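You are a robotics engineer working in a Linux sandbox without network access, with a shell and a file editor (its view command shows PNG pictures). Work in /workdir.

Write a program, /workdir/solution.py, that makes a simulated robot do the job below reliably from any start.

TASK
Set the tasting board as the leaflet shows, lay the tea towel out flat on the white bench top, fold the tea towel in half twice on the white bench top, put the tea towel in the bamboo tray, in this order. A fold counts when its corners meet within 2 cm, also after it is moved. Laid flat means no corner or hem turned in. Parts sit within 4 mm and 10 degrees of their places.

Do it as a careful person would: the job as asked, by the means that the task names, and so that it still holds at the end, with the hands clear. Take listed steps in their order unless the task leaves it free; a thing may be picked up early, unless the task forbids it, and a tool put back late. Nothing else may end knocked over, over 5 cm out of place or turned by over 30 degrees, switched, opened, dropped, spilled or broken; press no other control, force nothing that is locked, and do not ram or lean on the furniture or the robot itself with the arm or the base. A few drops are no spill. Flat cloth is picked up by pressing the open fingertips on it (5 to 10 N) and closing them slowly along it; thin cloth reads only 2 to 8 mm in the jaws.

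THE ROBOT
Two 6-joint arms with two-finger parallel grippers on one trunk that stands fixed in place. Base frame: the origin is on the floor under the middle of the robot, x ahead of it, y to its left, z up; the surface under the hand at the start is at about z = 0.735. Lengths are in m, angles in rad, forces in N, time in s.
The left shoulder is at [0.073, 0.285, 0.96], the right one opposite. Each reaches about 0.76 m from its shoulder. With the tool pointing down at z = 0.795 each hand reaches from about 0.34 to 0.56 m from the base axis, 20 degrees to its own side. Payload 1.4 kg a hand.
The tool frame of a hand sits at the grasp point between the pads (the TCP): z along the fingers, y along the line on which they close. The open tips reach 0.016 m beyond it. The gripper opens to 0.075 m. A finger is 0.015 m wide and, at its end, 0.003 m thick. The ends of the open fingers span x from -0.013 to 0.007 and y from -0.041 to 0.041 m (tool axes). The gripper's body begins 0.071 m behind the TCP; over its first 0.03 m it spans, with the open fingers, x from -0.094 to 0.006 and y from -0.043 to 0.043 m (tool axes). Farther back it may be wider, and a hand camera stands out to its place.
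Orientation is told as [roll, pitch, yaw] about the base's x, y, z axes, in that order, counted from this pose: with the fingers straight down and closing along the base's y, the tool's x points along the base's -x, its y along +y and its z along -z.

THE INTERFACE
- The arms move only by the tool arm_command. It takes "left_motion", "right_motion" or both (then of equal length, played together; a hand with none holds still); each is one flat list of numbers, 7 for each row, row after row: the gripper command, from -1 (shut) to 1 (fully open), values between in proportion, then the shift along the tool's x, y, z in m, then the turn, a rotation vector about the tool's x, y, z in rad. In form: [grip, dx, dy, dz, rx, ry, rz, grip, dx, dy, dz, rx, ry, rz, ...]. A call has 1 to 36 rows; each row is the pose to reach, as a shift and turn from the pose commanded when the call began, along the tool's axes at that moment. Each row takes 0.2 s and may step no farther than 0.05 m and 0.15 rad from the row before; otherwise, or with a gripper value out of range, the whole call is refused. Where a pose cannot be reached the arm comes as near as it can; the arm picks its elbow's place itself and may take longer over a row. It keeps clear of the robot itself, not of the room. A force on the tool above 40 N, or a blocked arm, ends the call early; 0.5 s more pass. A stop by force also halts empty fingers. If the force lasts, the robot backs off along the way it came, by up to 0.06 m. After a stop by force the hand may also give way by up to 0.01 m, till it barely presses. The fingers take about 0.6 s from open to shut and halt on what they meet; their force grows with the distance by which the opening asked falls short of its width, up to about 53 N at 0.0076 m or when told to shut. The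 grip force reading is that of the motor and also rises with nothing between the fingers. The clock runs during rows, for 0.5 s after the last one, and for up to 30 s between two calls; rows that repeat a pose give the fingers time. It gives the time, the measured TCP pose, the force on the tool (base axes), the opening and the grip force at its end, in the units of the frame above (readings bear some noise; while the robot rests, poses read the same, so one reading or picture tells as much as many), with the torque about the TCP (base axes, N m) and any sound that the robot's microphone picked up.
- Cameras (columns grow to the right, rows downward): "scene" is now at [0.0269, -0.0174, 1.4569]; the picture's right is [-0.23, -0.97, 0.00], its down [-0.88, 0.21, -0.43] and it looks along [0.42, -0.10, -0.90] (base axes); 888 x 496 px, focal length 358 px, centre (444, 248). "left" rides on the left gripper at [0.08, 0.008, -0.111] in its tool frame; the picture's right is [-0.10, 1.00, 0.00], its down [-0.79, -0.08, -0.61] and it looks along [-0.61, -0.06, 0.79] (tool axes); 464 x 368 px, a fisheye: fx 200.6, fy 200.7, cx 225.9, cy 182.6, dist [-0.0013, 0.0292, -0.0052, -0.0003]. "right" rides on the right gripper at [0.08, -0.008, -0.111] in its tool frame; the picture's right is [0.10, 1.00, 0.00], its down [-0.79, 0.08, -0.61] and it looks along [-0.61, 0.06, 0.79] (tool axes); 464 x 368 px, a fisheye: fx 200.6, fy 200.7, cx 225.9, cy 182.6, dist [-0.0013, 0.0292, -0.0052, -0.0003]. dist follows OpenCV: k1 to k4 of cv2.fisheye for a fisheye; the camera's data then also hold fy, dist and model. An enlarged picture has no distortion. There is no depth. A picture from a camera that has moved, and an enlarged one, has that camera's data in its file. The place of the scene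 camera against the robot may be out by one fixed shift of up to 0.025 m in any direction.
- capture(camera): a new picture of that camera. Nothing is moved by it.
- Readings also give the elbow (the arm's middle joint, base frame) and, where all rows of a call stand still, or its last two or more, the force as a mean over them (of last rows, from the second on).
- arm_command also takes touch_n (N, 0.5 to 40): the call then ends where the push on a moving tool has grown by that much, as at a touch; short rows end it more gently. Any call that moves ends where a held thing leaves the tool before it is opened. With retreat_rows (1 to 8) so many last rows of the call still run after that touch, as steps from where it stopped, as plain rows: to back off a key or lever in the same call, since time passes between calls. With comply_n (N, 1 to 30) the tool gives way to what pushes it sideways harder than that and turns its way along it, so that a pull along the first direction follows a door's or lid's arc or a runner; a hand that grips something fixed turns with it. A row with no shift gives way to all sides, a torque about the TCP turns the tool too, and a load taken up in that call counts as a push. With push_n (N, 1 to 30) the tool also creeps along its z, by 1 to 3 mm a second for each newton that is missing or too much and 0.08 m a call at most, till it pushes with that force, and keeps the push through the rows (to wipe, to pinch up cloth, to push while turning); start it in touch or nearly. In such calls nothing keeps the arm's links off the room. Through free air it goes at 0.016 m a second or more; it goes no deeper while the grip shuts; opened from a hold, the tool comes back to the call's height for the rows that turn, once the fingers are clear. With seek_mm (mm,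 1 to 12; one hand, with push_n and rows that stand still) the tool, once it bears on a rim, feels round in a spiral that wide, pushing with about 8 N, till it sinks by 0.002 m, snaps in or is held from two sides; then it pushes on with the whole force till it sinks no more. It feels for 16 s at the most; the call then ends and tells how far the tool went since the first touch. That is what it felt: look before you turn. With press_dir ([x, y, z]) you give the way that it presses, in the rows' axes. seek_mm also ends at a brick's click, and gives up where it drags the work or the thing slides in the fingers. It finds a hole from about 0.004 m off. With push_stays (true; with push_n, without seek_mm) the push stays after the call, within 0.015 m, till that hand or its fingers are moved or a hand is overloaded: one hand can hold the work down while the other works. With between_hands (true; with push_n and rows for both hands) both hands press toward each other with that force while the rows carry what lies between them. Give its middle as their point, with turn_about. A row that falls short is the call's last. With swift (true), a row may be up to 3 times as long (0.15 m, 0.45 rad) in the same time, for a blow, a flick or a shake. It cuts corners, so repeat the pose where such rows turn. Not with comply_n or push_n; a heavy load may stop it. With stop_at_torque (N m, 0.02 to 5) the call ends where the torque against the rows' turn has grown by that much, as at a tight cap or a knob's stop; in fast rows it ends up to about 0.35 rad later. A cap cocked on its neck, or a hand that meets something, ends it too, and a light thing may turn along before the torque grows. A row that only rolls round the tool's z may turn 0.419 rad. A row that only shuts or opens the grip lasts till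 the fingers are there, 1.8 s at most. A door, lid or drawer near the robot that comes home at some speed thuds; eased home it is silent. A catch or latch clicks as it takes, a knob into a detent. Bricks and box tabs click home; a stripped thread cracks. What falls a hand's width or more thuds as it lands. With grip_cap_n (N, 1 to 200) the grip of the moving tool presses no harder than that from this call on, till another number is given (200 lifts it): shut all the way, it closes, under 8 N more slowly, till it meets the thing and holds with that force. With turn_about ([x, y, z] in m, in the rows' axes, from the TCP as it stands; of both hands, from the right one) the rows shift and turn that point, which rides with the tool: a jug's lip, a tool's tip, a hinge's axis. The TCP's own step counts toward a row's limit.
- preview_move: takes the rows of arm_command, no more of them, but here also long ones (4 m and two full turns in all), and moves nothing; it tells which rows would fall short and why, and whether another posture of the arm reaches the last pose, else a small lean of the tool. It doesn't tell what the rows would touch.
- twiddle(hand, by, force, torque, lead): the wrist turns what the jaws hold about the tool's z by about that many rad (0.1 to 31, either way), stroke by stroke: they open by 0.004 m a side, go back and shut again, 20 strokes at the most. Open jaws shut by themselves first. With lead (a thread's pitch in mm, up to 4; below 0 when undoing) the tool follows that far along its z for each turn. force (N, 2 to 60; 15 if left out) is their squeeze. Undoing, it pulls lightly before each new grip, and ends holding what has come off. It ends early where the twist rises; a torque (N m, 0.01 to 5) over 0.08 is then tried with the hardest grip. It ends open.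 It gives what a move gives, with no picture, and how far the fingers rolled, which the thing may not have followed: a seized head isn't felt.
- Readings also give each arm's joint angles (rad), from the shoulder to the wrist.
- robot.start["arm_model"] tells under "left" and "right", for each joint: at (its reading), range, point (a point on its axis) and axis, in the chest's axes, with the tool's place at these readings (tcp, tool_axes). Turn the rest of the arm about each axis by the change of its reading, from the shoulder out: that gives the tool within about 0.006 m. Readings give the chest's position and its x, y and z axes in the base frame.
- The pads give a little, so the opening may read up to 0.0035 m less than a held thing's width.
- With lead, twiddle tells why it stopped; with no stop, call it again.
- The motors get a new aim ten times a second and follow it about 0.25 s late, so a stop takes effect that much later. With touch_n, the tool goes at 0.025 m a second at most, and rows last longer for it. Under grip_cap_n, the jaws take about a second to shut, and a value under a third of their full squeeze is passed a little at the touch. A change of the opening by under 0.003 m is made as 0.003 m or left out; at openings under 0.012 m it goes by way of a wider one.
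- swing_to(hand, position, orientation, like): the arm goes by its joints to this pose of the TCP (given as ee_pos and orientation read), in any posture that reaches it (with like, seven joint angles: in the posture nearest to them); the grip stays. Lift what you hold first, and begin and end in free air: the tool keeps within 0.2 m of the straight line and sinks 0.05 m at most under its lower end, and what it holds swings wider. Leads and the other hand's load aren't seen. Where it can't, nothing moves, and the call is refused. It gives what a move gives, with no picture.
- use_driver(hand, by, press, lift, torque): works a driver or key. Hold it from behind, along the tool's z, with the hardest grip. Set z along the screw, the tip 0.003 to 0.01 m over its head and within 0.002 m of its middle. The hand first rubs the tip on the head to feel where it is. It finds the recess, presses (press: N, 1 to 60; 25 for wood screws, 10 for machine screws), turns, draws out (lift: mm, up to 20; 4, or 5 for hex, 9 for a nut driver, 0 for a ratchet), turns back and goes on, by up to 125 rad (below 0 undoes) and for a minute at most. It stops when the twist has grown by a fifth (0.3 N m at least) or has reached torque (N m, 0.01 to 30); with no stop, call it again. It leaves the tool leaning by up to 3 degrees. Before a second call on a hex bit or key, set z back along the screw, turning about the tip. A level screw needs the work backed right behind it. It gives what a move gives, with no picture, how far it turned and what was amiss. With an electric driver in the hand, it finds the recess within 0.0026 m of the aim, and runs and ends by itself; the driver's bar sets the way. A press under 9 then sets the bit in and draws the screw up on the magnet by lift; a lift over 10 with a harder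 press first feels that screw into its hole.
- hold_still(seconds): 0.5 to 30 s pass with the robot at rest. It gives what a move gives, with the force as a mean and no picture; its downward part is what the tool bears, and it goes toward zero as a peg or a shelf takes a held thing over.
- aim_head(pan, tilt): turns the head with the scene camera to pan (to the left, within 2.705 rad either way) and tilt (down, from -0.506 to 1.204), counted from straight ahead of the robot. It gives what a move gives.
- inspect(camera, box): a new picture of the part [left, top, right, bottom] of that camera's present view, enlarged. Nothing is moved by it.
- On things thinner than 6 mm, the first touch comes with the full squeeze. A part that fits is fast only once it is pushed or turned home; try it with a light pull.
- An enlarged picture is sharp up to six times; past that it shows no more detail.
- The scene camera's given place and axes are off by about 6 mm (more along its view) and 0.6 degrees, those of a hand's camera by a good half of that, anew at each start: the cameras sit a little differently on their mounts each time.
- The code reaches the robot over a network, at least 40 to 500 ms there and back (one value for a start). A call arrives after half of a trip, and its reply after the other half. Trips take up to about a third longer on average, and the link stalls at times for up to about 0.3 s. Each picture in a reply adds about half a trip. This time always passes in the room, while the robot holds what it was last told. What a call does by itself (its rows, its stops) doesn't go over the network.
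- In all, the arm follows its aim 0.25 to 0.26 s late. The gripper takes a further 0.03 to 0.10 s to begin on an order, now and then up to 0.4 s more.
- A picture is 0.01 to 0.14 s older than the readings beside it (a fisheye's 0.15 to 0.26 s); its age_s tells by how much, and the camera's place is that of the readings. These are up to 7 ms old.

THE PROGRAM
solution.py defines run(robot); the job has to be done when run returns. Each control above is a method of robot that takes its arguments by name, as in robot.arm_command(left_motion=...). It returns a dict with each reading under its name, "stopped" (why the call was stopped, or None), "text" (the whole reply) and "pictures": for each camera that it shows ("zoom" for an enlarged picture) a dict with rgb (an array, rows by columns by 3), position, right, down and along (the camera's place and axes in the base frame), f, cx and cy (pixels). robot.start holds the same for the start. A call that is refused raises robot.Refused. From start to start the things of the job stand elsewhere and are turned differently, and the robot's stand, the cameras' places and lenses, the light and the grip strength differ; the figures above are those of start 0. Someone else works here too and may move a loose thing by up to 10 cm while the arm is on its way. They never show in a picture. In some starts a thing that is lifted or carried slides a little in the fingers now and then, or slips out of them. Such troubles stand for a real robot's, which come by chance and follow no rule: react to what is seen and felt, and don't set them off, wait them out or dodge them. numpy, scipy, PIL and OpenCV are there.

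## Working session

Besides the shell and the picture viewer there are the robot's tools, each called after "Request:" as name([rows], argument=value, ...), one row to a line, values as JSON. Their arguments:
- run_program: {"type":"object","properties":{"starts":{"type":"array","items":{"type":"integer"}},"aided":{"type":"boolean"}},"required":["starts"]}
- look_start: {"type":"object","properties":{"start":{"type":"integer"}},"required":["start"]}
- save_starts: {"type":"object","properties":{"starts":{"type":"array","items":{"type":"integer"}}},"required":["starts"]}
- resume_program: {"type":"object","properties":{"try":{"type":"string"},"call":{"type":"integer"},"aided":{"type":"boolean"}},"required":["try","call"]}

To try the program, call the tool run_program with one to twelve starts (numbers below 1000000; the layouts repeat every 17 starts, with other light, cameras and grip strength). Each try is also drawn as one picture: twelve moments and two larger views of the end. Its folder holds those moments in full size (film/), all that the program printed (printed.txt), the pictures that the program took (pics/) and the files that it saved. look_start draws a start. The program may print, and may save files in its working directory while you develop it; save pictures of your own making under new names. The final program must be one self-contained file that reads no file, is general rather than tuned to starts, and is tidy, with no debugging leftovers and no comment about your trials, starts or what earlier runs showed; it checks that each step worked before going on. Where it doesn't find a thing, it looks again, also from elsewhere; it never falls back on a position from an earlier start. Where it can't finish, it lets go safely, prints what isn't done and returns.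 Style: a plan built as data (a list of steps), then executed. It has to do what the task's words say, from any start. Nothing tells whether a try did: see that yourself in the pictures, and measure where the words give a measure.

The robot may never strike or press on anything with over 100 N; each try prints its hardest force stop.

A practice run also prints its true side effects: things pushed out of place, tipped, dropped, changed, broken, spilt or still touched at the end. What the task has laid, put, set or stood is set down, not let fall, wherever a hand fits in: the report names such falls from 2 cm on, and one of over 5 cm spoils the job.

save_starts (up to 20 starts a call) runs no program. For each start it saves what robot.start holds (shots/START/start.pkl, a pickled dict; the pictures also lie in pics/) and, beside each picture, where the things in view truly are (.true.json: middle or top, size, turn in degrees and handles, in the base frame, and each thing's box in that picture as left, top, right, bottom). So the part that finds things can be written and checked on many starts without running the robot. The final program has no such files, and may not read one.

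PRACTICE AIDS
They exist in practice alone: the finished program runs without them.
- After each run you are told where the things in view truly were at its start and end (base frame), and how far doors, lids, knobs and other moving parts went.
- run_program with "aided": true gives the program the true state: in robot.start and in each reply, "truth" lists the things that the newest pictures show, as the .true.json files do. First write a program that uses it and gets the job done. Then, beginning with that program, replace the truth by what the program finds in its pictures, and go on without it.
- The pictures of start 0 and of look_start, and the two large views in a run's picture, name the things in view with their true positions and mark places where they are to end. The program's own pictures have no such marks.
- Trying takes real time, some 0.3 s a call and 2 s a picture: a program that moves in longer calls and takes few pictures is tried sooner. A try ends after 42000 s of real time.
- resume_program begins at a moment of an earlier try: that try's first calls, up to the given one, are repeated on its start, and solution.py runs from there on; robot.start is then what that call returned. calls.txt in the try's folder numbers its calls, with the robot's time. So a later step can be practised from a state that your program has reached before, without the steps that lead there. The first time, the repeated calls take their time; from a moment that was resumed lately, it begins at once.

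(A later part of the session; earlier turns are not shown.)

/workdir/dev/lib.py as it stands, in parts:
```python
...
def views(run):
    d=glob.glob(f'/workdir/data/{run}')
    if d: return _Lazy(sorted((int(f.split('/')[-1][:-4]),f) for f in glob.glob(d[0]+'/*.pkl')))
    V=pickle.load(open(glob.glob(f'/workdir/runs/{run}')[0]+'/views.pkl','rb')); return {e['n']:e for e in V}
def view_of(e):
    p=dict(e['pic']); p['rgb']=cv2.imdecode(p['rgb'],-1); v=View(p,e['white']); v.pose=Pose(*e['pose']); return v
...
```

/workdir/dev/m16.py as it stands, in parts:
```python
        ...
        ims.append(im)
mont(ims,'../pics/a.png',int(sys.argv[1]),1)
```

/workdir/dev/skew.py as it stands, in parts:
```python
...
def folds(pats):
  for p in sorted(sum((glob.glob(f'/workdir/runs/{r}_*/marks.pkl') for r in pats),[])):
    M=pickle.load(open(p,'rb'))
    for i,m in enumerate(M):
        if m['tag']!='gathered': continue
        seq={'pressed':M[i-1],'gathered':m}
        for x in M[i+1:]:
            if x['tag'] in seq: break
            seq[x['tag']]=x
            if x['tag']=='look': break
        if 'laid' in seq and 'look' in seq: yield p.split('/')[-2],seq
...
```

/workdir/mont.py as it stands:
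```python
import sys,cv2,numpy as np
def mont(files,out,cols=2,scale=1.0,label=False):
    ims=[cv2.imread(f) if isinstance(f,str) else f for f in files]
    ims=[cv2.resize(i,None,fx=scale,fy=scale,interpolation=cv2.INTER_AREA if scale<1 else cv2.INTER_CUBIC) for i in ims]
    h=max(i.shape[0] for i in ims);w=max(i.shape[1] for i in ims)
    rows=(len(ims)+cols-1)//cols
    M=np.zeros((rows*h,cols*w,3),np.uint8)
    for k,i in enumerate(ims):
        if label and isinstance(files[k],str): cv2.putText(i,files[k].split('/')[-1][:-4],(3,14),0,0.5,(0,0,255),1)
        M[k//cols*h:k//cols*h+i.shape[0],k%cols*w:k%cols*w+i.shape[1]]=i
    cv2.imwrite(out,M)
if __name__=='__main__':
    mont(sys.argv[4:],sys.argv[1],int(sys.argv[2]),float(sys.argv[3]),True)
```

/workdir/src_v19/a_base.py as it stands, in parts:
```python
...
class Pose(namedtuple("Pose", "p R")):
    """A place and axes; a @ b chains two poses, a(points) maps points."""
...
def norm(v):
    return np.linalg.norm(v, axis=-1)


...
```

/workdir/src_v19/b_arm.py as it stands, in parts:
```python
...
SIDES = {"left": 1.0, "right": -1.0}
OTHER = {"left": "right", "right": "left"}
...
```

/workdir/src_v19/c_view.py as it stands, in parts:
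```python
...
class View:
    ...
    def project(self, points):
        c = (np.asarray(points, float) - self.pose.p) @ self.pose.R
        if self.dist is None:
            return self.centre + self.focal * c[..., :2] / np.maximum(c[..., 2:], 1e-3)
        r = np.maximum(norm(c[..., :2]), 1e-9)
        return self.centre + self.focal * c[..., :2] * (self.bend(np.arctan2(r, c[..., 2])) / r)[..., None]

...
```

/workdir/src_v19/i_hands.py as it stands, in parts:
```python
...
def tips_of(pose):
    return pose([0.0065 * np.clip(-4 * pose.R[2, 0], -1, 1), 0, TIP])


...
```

View /workdir/pics/a.png

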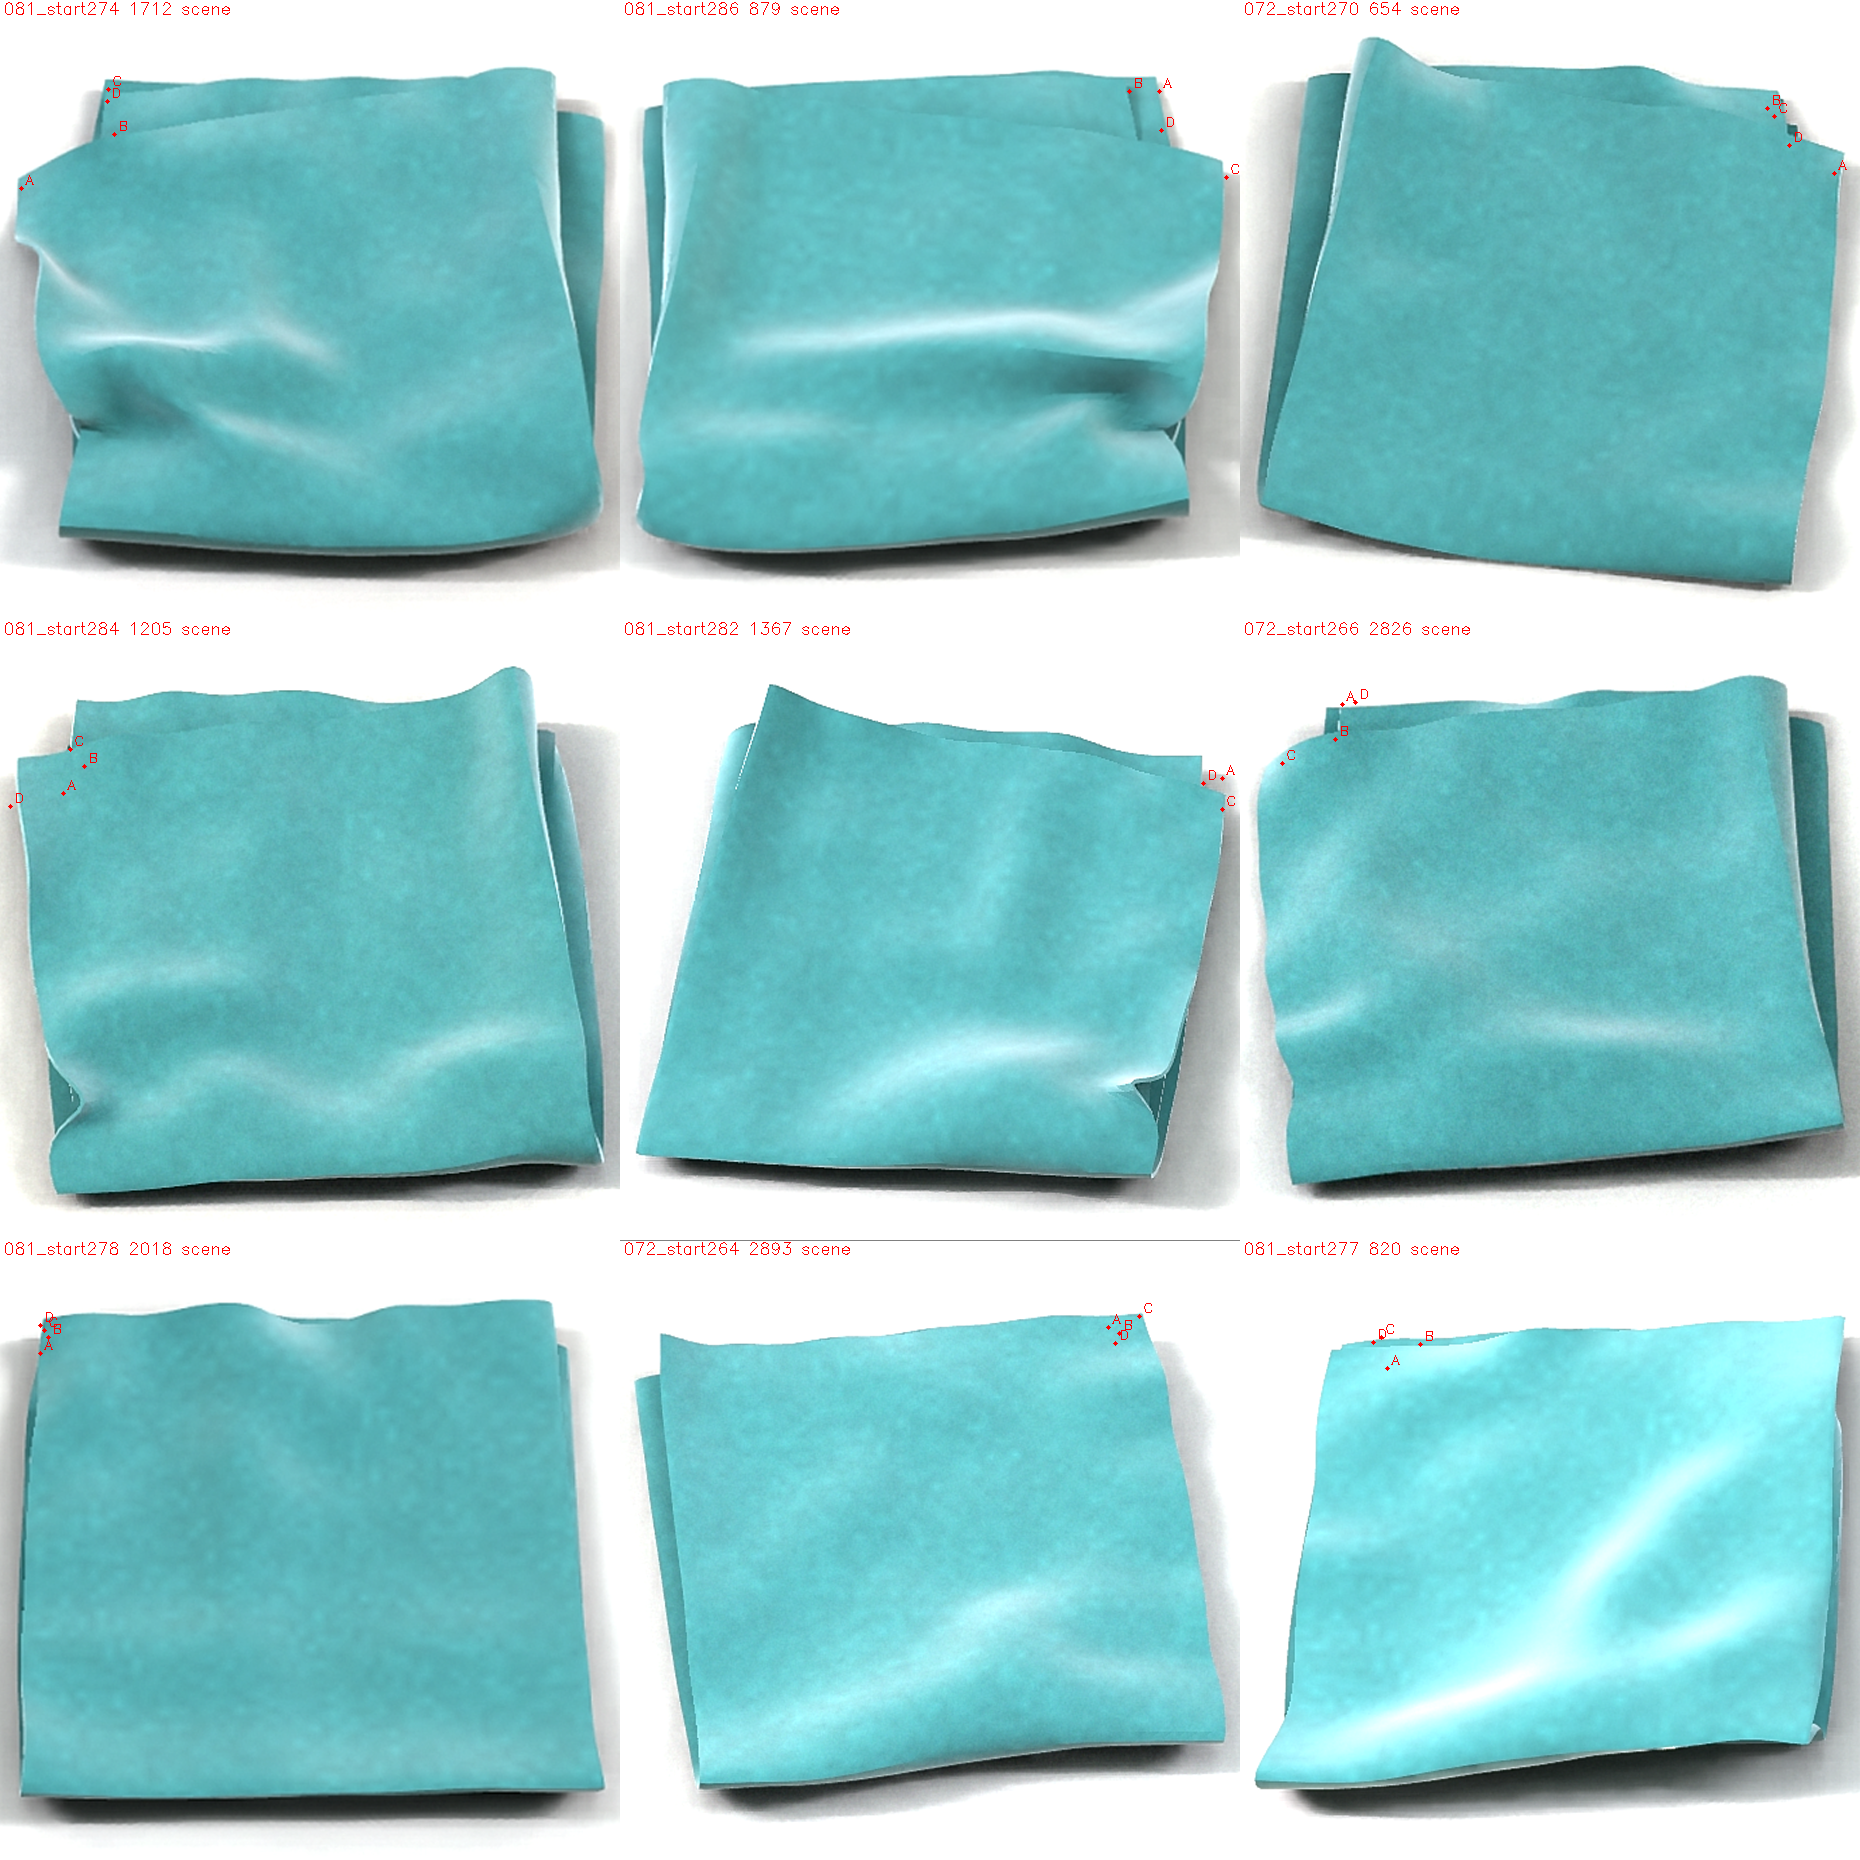

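```bash
cd /workdir/dev; cat > hv2.py <<'E'
from lib import *
from skew import folds
want=[a.split(':') for a in sys.argv[1:]]; rows=[]
for name,q in folds(sorted({w[0][:3] for w in want})):
    if [name,str(q['look']['n'])] not in want: continue
    C=q['pressed']['C']; T={h:np.array(q['pressed']['tools'][h][0]) for h in SIDES}
    hem=min(T,key=lambda h:norm(T[h][:2]-C.mean(0)[:2])); V=views(name); ims=[]
    for tag in('gathered','hung'):
        for cam in (hem,OTHER[hem]):
            e=[V[k] for k in V if 0<=q[tag]['n']-k<4 and V[k]['cam']==cam][0]; v=view_of(e); im=np.clip(v.rgb[...,::-1]*300,0,255).astype(np.uint8)
            c=v.project(tips_of(Pose(*e['tools'][cam]))[None])[0]; W=440; r=110; s=W/2/r
            im=cv2.warpAffine(im,np.array([[s,0,W/2-s*c[0]],[0,s,W/2-s*c[1]]]),(W,W),flags=cv2.INTER_CUBIC)
            R=Pose(*e['tools'][cam]).R
            cv2.putText(im,f"{name[-3:]} {tag} {'hem' if cam==hem else 'cr'} {cam[0]} z{R[:,2].round(2)} y{R[:,1].round(2)}",(3,14),0,.4,(0,0,255),1); ims.append(im)
    rows.append(np.hstack(ims))
cv2.imwrite('../pics/a.png',np.vstack(rows))
E
python3 hv2.py 081_start274:1712 081_start286:879 072_start270:654 081_start278:2018
```

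```text
(no output)
```

View /workdir/pics/a.png

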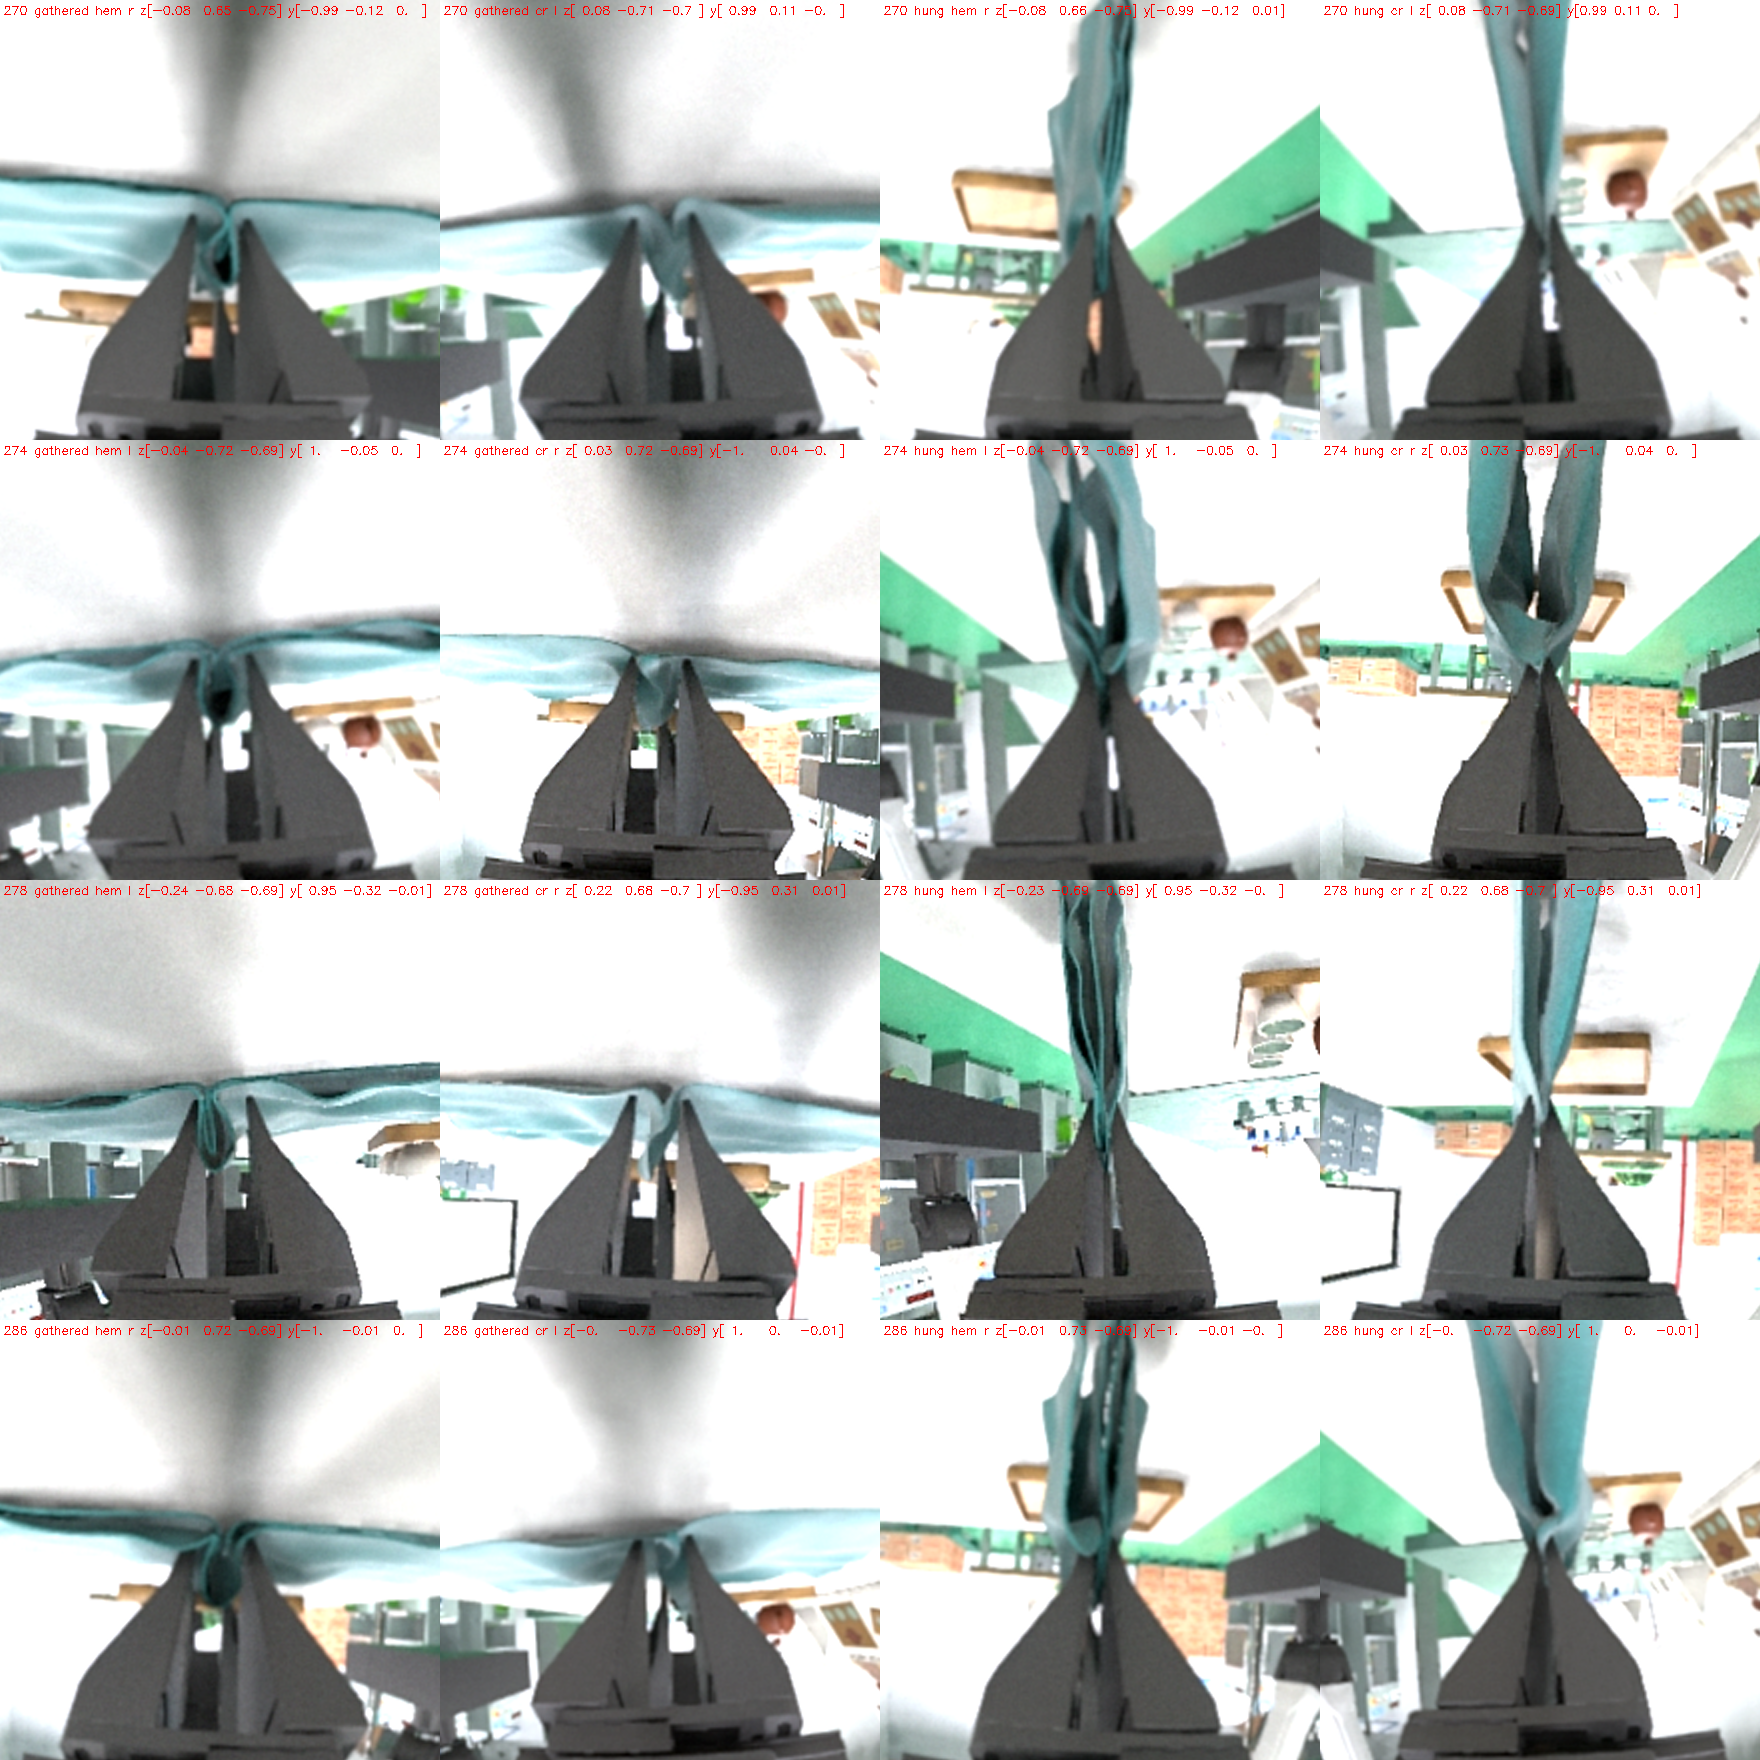

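```bash
cd /workdir; cat src/j_towel.py
```

```text
# ---------------------------------------------------------------- laying the towel out flat

INSET = 0.011  # how far inside the towel's edge the fingertips stand
CORNER_OPENINGS, HEM_OPENING = (0.041, 0.048), 0.043
CORNER_DIP, HEM_DIP = 0.015, 0.025  # how much the hand tilts so that the finger which gathers the cloth bears on it
STRIP = 0.024  # how far from the hem the outer fingers stand when the towel is taken by it
SWEEP = 0.07  # the pace at which a hanging hem meets the bench, so that it bends away behind even if it is curled
SKIM = 0.06  # how much the hand tilts so that the finger which irons a corner passes just over the towel
ARCH_SPANS, ARCH = (0.024, 0.031, 0.038, 0.045), 0.0055  # the openings from which the fingers arch a corner, and by how much
RIDGE = 0.004  # how much more a hem may fall short once it has been pulled out as far as it goes
HIGHEST_TIPS = np.array([0.012, 0.018, 0.018, 0.012])  # a near corner that stands higher would hook under in the fold
SPLAY = 0.028  # how far the fingers go inward as they come down on a raised hem
DRAW_ON = 0.015  # how far the towel is drawn on as it is let go
LEAST_APART = 0.16  # how far the hands keep apart while the towel hangs from them
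FAR_SIDE, NEAR_SIDE = 1, 3


def look_at_towel(job, layers=1):
    view = job.survey()
    points = cloth_points(view, job.bench)
    close = job.rig.zoom("scene", view, np.concatenate([points + 0.03 * way for way in (*np.eye(3), *-np.eye(3))]))
    dbg("TRUE", "look")
    return Cloth(close, points, BENCH_Z + 0.001 * layers)


def border_of(corners):
    return np.concatenate([np.linspace(a, b, 6, endpoint=False) for a, b in zip(corners, np.roll(corners, -1, 0))])


def choose_place(job):
    """The pose for the flat towel that has the most room round it and its corners in easy reach."""
    room, half = Room(job.blocks()), TOWEL_SIDE / 2
    rim = border_of(SQUARE * half)
    run_up = np.linspace([half + 0.07, -half], [half + 0.07, half], 6)

    def cost(place):
        border, corners = place(lifted(rim, 0.0)), place(lifted(SQUARE * half, 0.0))
        reach = norm((corners - [shoulder(hand) for hand in ("right", "right", "left", "left")])[:, :2])
        shortfalls = [0.08 - room.distance(border).min(), 0.04 - room.distance(place(lifted(run_up, 0.0))).min(),
                      0.06 + beyond_edge(job.bench, BENCH_HALF, corners).max(), 0.3 - corners[:, 0].min(),
                      reach.max() - 0.52, 0.1 * abs(place.yaw)]
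        return np.maximum(shortfalls, 0) ** 2 @ [1.5, 0.5, 2, 1, 1, 1]

    best = min((upright([x, y, BENCH_Z], yaw) for x in np.arange(0.36, 0.52, 0.01) for y in np.arange(-0.2, 0.4, 0.015)
                for yaw in np.arange(-4, 5) * 0.1), key=cost)
    if room.distance(best(lifted(rim, 0.0))).min() < 0:
        raise Undone("there is no room for the flat towel where both hands reach it")
    return best


def corner_nips(cloth, opening, point, along_edge, along_side):
    """The nips with the outer finger in a corner, from the directions of the edge to be held and of the other one."""
    outer, nips, side = cloth.inset(point, INSET), [], np.sign(cross(along_edge, along_side))
    for angle in np.arange(-1, 8) * np.pi / 12 + 0.05:
        inward = heading(bearing(along_edge) + side * angle)
        if cloth.depth_at(outer + np.outer([0.5, 1], opening * inward)).min() > 0.6 * INSET:
            nips.append(Nip(outer + opening / 2 * inward, -inward, opening, 0.9 * abs(angle - np.pi / 4),
                            opening / 2, CORNER_DIP))
    return nips


def on_creases(job, cloth, *corners):
    """On how many of the towel's likely creases these corners lie together."""
    return sum(min((corner.point - cloth.middle) @ way for corner in corners) > 0.02
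               for way, area in job.creases if cloth.area < area)


def pair_worth(job, cloth, a, b):
    """How likely two corners, b next along the outline from a, are the ends of one hem."""
    apart = norm(a.point - b.point)
    length = min(apart / TOWEL_SIDE, 1.0) if apart < 1.12 * TOWEL_SIDE else 0.3
    trust = (a.trust + 0.1) * (b.trust + 0.1) * 0.1 ** on_creases(job, cloth, a, b)
    return trust * length / (1 + min(cloth.bow(a, b) / 0.04, 1.5))


def choose_corners(job, cloth, opening, doubt):
    """Pinches at the two corners that promise to open the towel most; None if no two are in reach.

    Doubt mixes the choice up."""
    corners = [corner._replace(trust=corner.trust * math.exp(doubt * job.chance.normal())) for corner in cloth.corners()]
    pairs = sorted(itertools.permutations(corners, 2), key=lambda pair: -pair_worth(job, cloth, *pair))
    best = (0.0, None)
    for a, b in pairs[:14]:
        worth = pair_worth(job, cloth, a, b)
        if worth < best[0]:
            break
        nips = [corner_nips(cloth, opening, a.point, a.ahead, a.back), corner_nips(cloth, opening, b.point, b.back, b.ahead)]
        for hands, edge in ((("left", "right"), a.point - b.point), (("right", "left"), b.point - a.point)):
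            turn = abs(wrap(bearing(edge) - np.pi / 2))
            pinches = plan_pinches(job, dict(zip(hands, nips))) if turn < 1.75 else None
            merit = worth * np.clip(ease_of(pinches) + 0.5 - 0.25 * turn, 0.05, 1.0)
            if pinches and merit > best[0] and can_pinch(job, pinches):
                best = (merit, pinches)
    dbg("pair", best[0], *best[2:], *[(h, p.nip.spot.round(3).tolist(), round(tool_yaw(p.tool), 2), round(p.ease, 2)) for h, p in (best[1] or {}).items()])
    return best[1]


def shake_out(job, cloth, layers):
    """Lifts the towel with one hand, by a loose corner if it can, and trails it down across its place."""
    place, room, opening = job.place, Room(job.blocks(tray_open=True)), max(CORNER_OPENINGS)
    nips = [nip._replace(cost=nip.cost + 0.5 * (1 - corner.trust) + 0.6 * on_creases(job, cloth, corner))
            for corner in cloth.corners() for nip in corner_nips(cloth, opening, corner.point, corner.ahead, corner.back)]
    nips += [Nip(cloth.core(0.04), heading(angle), opening, 1.5, opening / 2, CORNER_DIP)
             for angle in np.arange(4) * np.pi / 4]
    pinches = easiest_pinch(job, nips, tray_open=True)
    if not pinches:
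        raise Trouble("no hand reaches the towel")
    pinch(job, cloth, pinches, 7.0, 0.005, layers)
    job.creases, job.mended = [], {}
    (hand, (_, nip, tool)), = pinches.items()
    way, out = job.outer[hand] * place.R[:2, 1], facing_out(hand, nip.spot)
    turn, top = wrap(tool_yaw(tool) - out) + wrap(out - place.yaw), place.p[:2] - 0.14 * way
    steps = [(nip.spot + share * (top - nip.spot), rise, (1 - share) * turn)
             for share, rise in ((0.0, 0.1), (0.15, 0.25), (0.55, 0.36), (1.0, 0.38))]
    steps += [(top + by * way, rise, 0.0) for by, rise in ((0.14, 0.19), (0.24, 0.05), (0.27, 0.02))]
    haul(job, {hand: [holding_at(job, room, hand, at(point, BENCH_Z + rise), tool_axes(place.yaw + angle, 0.1))[1]
                      for point, rise, angle in steps]})
    dbg("TRUE", "laid")
    smooth_out(job, [hand], opening, DRAW_ON * way)


def held_edge(points):
    """The middle between the hands' points, and the way from the right one to the left one."""
    return (points["left"] + points["right"]) / 2, (points["left"] - points["right"])[:2]


def side_by_side(job, middles, edge, axes):
    """Ways for the hands that hold the ends of an edge; they turn toward parallel where they would come too close."""
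    room, ways = Room(job.blocks(tray_open=True)), {hand: [] for hand in SIDES}
    toe = {hand: wrap(bearing(R[:, 1]) - bearing(edge)) for hand, R in axes.items()}
    for middle in middles:
        trials = ({hand: holding_at(job, room, hand, middle + side / 2 * at(edge, 0),
                                    rot(-UP * share * toe[hand]) @ axes[hand])[1]
                   for hand, side in SIDES.items()} for share in np.arange(7) * 0.25)
        tried = []
        for poses in trials:
            tried.append((job.rig.gap(poses, HOLDING_BALLS), poses))
            if tried[-1][0] > 0.028:
                break
        for hand, pose in max(tried, key=lambda trial: trial[0])[1].items():
            ways[hand].append(pose)
    return ways


def lift_by_edge(job, pinches, high, turn):
    """Lifts the held edge till its middle is at a point, turning it on the way; gives the hands' axes there."""
    middle, edge = held_edge({hand: tips_of(job.rig.pose(hand)) for hand in SIDES})
    ways = {hand: [] for hand in SIDES}
    for share, rise in ((0.05, 0.25), (0.25, 0.6), (0.6, 0.9), (1.0, 1.0)):
        spin, point = rot(UP * turn * share), middle + (high - middle) * [share, share, rise]
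        apart = max(norm(edge), min(norm(edge) + 0.12 * rise, LEAST_APART))
        step = side_by_side(job, [point], spin @ at(apart * unit(edge), 0),
                            {hand: spin @ pinches[hand].tool.R for hand in SIDES})
        ways = {hand: way + step[hand] for hand, way in ways.items()}
    haul(job, ways)
    return {hand: way[-1].R for hand, way in ways.items()}


def hang_up(job, cloth, pinches):
    """Lifts the towel by two corners and stretches it between them over its place.

    Gives the turn that this took, and how far the hands are apart."""
    rig, place = job.rig, job.place
    pinch(job, cloth, pinches, 7.0, 0.005)
    job.creases, job.mended = [], {}
    _, edge = held_edge({hand: tips_of(rig.pose(hand)) for hand in SIDES})
    turn, high = wrap(bearing(place.R[:, 1]) - bearing(edge)), at(place.p, BENCH_Z + 1.08 * TOWEL_SIDE)
    axes, apart = lift_by_edge(job, pinches, high, turn), max(norm(edge), LEAST_APART)
    for wanted in np.arange(apart + 0.012, 1.4 * TOWEL_SIDE, 0.02):
        haul(job, side_by_side(job, [high], wanted * place.R[:, 1], axes), pace=0.01)
        apart = norm(tips_of(rig.pose("left")) - tips_of(rig.pose("right")))
        if wanted - apart > 0.012:
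            break
    dbg("TRUE", "hung", apart)
    return turn, max(apart - 0.003, LEAST_APART)


def trail_down(job, pinches, turn, apart, goal, way, length):
    """Lays the hanging towel down, going this way, till the fingertips are at a goal with so much of it behind them."""
    room, end = Room(job.blocks()), goal[2] - BENCH_Z
    axes = {hand: rot(UP * turn) @ tool_axes(tool_yaw(pinches[hand].tool), 0.1) for hand in SIDES}
    for run_up in length + np.arange(0.065, 0.01, -0.01):
        steps = ((run_up, length + 0.035), (run_up - 0.1, length - 0.035), (0.45 * length + 0.01, 0.45 * length + 0.01),
                 (0.04, end + 0.015), (0.0, end))
        ways = side_by_side(job, [at(goal - back * way, BENCH_Z + rise) for back, rise in steps],
                            apart * job.place.R[:, 1], axes)
        if min(room.gap(poses[0], HOLDING_BALLS) for poses in ways.values()) > 0.012:
            break
    haul(job, {hand: poses[:1] for hand, poses in ways.items()}, pace=0.02)
    job.rig.grip(SIDES, 0.0, rows=5)
    dbg("TRUE", "ready", [job.rig.pose(h).R[:, 2].round(2).tolist() for h in SIDES])
    haul(job, {hand: poses[1:] for hand, poses in ways.items()}, pace=[SWEEP, 0.045, 0.035, 0.02], turn=0.25)
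    dbg("TRUE", "laid")


def lay_out(job, cloth, pinches, inset):
    """Lifts the towel by two corners, so far inside them, and lays it down again with the same face up."""
    middle, edge = held_edge({hand: each.nip.spot for hand, each in pinches.items()})
    way, opening = job.place.R[:, 0] * np.sign(cross(edge, cloth.middle - middle)), pinches["left"].nip.opening
    turn, apart = hang_up(job, cloth, pinches)
    outward = np.mean([rot(UP * turn) @ at(each.nip.way, 0) for each in pinches.values()], 0)
    length = TOWEL_SIDE - inset - opening * np.clip(outward @ way, 0, 1)
    goal = job.place.p + (length - TOWEL_SIDE / 2 - DRAW_ON) * way + (inset + 0.004 + BACK) * UP
    trail_down(job, pinches, turn, apart, goal, way, length)
    smooth_out(job, SIDES, opening, DRAW_ON * way[:2])
    job.creases = [(way[:2], 1.15 * cloth.area)]


def hem_pinches(job, cloth, square):
    """Pinches at both ends of the near hem that close across it, and how far the outer fingers are from it."""
    middles, hem = middles_of(square), unit(square[3] - square[0])
    out = unit(middles[NEAR_SIDE] - middles[FAR_SIDE])
    for inset in (STRIP, STRIP + 0.014):
        spot = cloth.edge_toward(square.mean(0), out) - (inset + HEM_OPENING / 2) * out
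        reach = {hand: min(norm(cloth.edge_toward(finger, side * hem) - finger)
                           for finger in spot + np.outer([-0.5, 0.5], HEM_OPENING * out)) for hand, side in SIDES.items()}
        nips = {hand: [Nip(spot + (reach[hand] - by) * side * hem, out, HEM_OPENING, 15 * (by - INSET),
                           HEM_OPENING / 2, HEM_DIP)
                       for by in (INSET, INSET + 0.015)] for hand, side in SIDES.items()}
        pinches = checked_pinches(job, nips) if min(reach.values()) > 0.11 else None
        if pinches:
            return pinches, inset
    return None, None


def turn_over(job, cloth, pinches, inset):
    """Lifts the towel by its near hem and lays it down the other way up, so that what was tucked under lies on top."""
    way, length = job.place.R[:, 0], TOWEL_SIDE - inset - HEM_OPENING
    near = job.place(lifted(SQUARE[[0, 3]] * TOWEL_SIDE / 2, 0.0))
    closer = np.clip(min(-0.01 - beyond_edge(job.bench, BENCH_HALF, near).max(), near[:, 0].min() - 0.255), 0, 0.06)
    goal = job.place.p + (length - TOWEL_SIDE / 2 - closer) * way + 0.009 * UP
    trail_down(job, pinches, *hang_up(job, cloth, pinches), goal, way, length)
    release(job, {hand: 0.02 * way for hand in SIDES}, 0.02)
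    job.turned_over = True


def iron(job, cloth, gap, layers=1):
    """Takes the curl out of a corner.

    One finger pins the towel while the other strokes out over the corner, in steps; at each it arches the cloth a little."""
    wide, narrow, pin = 0.07, 0.013, max(0.06, 2.2 * gap.cut + 0.02)
    pinches = easiest_pinch(job, [Nip(gap.point - (pin - wide / 2) * way, way, wide, abs(angle), (wide - narrow) / 2, -SKIM)
                                  for angle in (-0.4, -0.2, 0.0, 0.2, 0.4) for way in [heading(bearing(gap.way) + angle)]])
    for hand, (ease, nip, tool) in (pinches or {}).items():
        start = nip._replace(spot=nip.spot - nip.slide * nip.way, opening=narrow)
        press_on(job, cloth, {hand: Pinch(ease, start, when_shut(nip, tool))}, 7.0, 0.003, layers)
        stroked = max(0.018, pin - wide)
        foot = stroked + ARCH_SPANS[0]
        stances = [(-SKIM, pin, pin - narrow), (-SKIM, pin, stroked), (SKIM, foot, stroked), (0.0, foot, stroked + ARCH)]
        for span in ARCH_SPANS[1:]:
            stances += [(-1.5 * SKIM, foot, foot - span), (0.0, foot, foot - span + ARCH)]
        walk_fingers(job, hand, rot(at(SKIM * across(nip.way), 0)) @ tool.R, gap.point, nip.way, stances)
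        lift_off(job, [hand])


def pull_hem(job, cloth, gap):
    """Pins the towel with one hand; the other comes down on a raised hem with an inward stroke that splays it, and pulls."""
    rig, out, hem = job.rig, at(gap.way, 0), across(gap.way)
    crest = job.scene.on_level(job.scene.project(at(gap.point - gap.size * gap.way, BENCH_Z)), BENCH_Z + 0.012)[:2]
    half = ((gap.point - crest) @ gap.way + SPLAY - 0.012) / 2
    pull = [Nip(crest + (half - SPLAY) * gap.way, hem, FULL_OPENING)]
    pin = [Nip(gap.point - 0.26 * gap.way + aside * hem, heading(bearing(hem) + angle), FULL_OPENING,
               0.2 * abs(angle) + 4 * abs(aside))
           for aside in np.arange(-3, 4) * 0.03 for angle in (-0.6, 0.0, 0.6)
           if abs((gap.point - cloth.middle) @ hem + aside) < 0.1]
    puller = max(SIDES, key=lambda hand: ease_of(plan_pinches(job, {hand: pull, OTHER[hand]: pin}, spare=half)))
    pinches = checked_pinches(job, {puller: pull, OTHER[puller]: pin}, spare=half)
    if not pinches:
        return
    down = {hand: each.tool.shifted(-half * out * (hand == puller)) for hand, each in pinches.items()}
    come_over(job, cloth, pinches)
    for hand in SIDES:
        above = down[hand].shifted(0.021 * UP + SPLAY * out * (hand == puller))
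        push_on(rig, {hand: [above]}, pace=0.012)
        sight_close(job, hand, cloth, pinches[hand].nip.spot, 0.002)
        rig.settle(hand, above)
    dbg("TRUE", "above", puller, (rig.pose(puller).p - down[puller].p) * 1e3)
    push_on(rig, {hand: [pose] for hand, pose in down.items()}, pace=0.004, then_press=7.0)
    dbg("TRUE", "splayed", (rig.pose(puller).p - down[puller].p) * 1e3)
    push_on(rig, {puller: [rig.pose(puller).shifted(free_stroke(job, puller, 2 * half * gap.way, FULL_OPENING))]},
            pace=0.005, press=7.0)
    dbg("TRUE", "pulled", (rig.pose(puller).p - down[puller].p) * 1e3, 2e3 * half, [rig.state[h + "_contact_force"] for h in SIDES])
    lift_off(job, SIDES)


def flaws_among(gaps, leeway):
    """By the number of a gap that tells of a corner or a hem that is turned in: how large the flaw is."""
    corners = {number: gap.cut for number, gap in enumerate(gaps[:4])
               if gap.cut > 0.0085 + leeway / 4 or gap.size > 0.02 + leeway}
    return corners | {number: gap.size for number, gap in enumerate(gaps) if number >= 4 and gap.size > 0.01 + leeway}


def corner_heights(job, cloth, square):
    """How high the hands' cameras show the corners' tips to stand."""
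    pinches = checked_pinches(job, crease_nips(FIRST_FOLD, middles_of(square)[[0, 2]]))
    if not pinches:
        return np.zeros(4)
    come_over(job, cloth, pinches)
    right, left = job.hand_view("right"), job.hand_view("left")
    dbg("HEIGHTS", 1e3 * np.array([cloth.tip_height(corner, view) for corner, view in zip(square, (right, right, left, left))]), square.round(3).tolist())
    return np.array([cloth.tip_height(corner, view) for corner, view in zip(square, (right, right, left, left))])


def mend(job, cloth, gaps, flaws, tries):
    """Pulls out a hem or irons a corner, so many times or while that gains; False if there is nothing to try."""
    for number, size in sorted(flaws.items(), key=lambda flaw: (flaw[0] < 4, -flaw[1])):
        before = job.mended.setdefault(number, [])
        if 0.008 < size < 0.042 and (len(before) < tries or size < min(before) - 0.004):
            before.append(size)
            dbg("MEND", number, size)
            (iron if number < 4 else pull_hem)(job, cloth, gaps[number])
            return True
    return False


def lay_anew(job, cloth, square):
    """Lifts the towel and lays it down again: by a hem if its square is known, else by two corners, else by one."""
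    on_tray = job.tray and np.mean(beyond_edge(job.tray, TRAY_HALF, lifted(cloth.line, BENCH_Z)) < 0) > 0.4
    setbacks = 6 if on_tray or len(job.creases) > 1 else job.setbacks % 7
    job.lays, job.setbacks = job.lays + 1, job.setbacks + 1
    pinches, inset = hem_pinches(job, cloth, square) if square is not None and setbacks < 3 else (None, None)
    if pinches:
        dbg("LAY", "lay_out" if job.turned_over else "turn_over", inset)
        (lay_out if job.turned_over else turn_over)(job, cloth, pinches, inset)
    elif setbacks < 6 and (pinches := choose_corners(job, cloth, CORNER_OPENINGS[job.lays % 2], 0.1 * min(job.lays - 1, 4))):
        dbg("LAY", "lay_out", INSET)
        lay_out(job, cloth, pinches, INSET)
    else:
        dbg("LAY", "shake", on_tray)
        shake_out(job, cloth, 8 if on_tray else 2)
    job.setbacks = 0


def spread(job):
    """Lays the towel out flat: by two corners till it is open, then by a hem, over and back, till nothing is turned in."""
    for hand in SIDES:
        tune(job, hand)
    job.creases, job.folds = [(way, 0.75 * TOWEL_SIDE ** 2) for way in job.folds] or job.creases, []
    while job.has_time():
        cloth, job.place, turned = look_at_towel(job), choose_place(job), job.turned_over
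        if cloth.area < (0.65 if turned else 0.8) * TOWEL_SIDE ** 2:
            lay_anew(job, cloth, None)
            continue
        square, leeway = cloth.square(job.place.yaw, FAR_SIDE if turned else None), min(0.0002 * job.lays, 0.004)
        gaps = cloth.gaps(square)
        dbg("GAPS", turned, *[f"{g.size * 1e3:.0f}/{g.cut * 1e3:.0f}" for g in gaps[:4]], *["|" + ",".join(f"{g.size * 1e3:.0f}" for g in gaps[k:k + 3]) for k in (4, 7, 10, 13)], cloth.area / TOWEL_SIDE ** 2)
        flaws = {number: size for number, size in flaws_among(gaps, leeway).items() if number in (0, 3) or not turned}
        worst = max(gap.size for gap in gaps)
        if (worst < 0.05 or turned) and mend(job, cloth, gaps, flaws, 1):
            continue
        if not turned and not flaws_among(gaps, leeway + RIDGE):
            heights = corner_heights(job, cloth, square)
            if mend(job, cloth, gaps, {number: height for number, height in enumerate(heights) if height > 0.009}, 2):
                continue
            if (heights < HIGHEST_TIPS + leeway).all():
                job.creases, job.lays, job.curled_end = [], 0, 1.0 if heights[1] > heights[2] else -1.0
                return
        lay_anew(job, cloth, square if worst < (0.11 if turned else 0.06) else None)
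    raise Undone("the towel doesn't come out flat")


def pull_square(job):
    """Pulls the flat towel out along its shorter diagonal, since wrinkles across that would skew the folds."""
    rig, cloth = job.rig, look_at_towel(job)
    tips = np.array([gap.point for gap in cloth.gaps(cloth.square(job.place.yaw))[:4]])
    lengths = norm(tips[2:] - tips[:2])
    right, left = tips[np.argmin(lengths)::2]
    outward = {"left": unit(left - right), "right": unit(right - left)}
    nips = {hand: [Nip(tip - inset * way, heading(bearing(way) + angle), HEM_OPENING,
                       10 * inset + 0.2 * abs(math.cos(angle)))
                   for inset in (0.045, 0.07) for angle in np.arange(4) * np.pi / 4]
            for (hand, way), tip in zip(outward.items(), (left, right))}
    pinches = checked_pinches(job, nips) if np.ptp(lengths) > 0.008 else None
    dbg("DIAGONALS", lengths, bool(pinches))
    if pinches:
        press_on(job, cloth, pinches, 7.0, 0.008)
        push_on(rig, {hand: [rig.pose(hand).shifted(free_stroke(job, hand, 0.025 * way, HEM_OPENING))]
                      for hand, way in outward.items()}, pace=0.005, press=7.0)
        dbg("TRUE", "stretched")
        lift_off(job, SIDES)


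def put_cloth_down(job, hands):
    """Lowers whatever these hands still hold of the towel onto the bench, and lets it go."""
    rig = job.rig
    holding = [hand for hand in hands if rig.width(hand) > 0.35 * LAYER and rig.pose(hand).p[2] > BENCH_Z + 0.05]
    if len(holding) == 1:
        empty = OTHER[holding[0]]
        rig.grip([empty], 0.036)
        job.park([empty])
    if holding:
        tips = {hand: tips_of(rig.pose(hand)) for hand in holding}
        middle = sum(tips.values()) / len(tips)
        over = at(job.place.p + 0.05 * job.place.R[:, 0], max(middle[2], BENCH_Z + 0.1))
        down = at(job.place.p - 0.07 * job.place.R[:, 0], BENCH_Z + 0.02)
        points = {hand: [p + at(tip - middle, 0) for p in (over, (over + down) / 2, down)] for hand, tip in tips.items()}
        push_on(rig, along(job, points, {hand: tool_axes(tool_yaw(rig.pose(hand)), 0.1) for hand in holding}))
    holding = holding or hands
    if all(hand in job.outer and rig.pose(hand).p[2] < BENCH_Z + 0.06 for hand in holding):
        smooth_out(job, holding, HEM_OPENING, np.zeros(2))
    else:
        release(job, {hand: np.zeros(2) for hand in holding}, 0.036)
```

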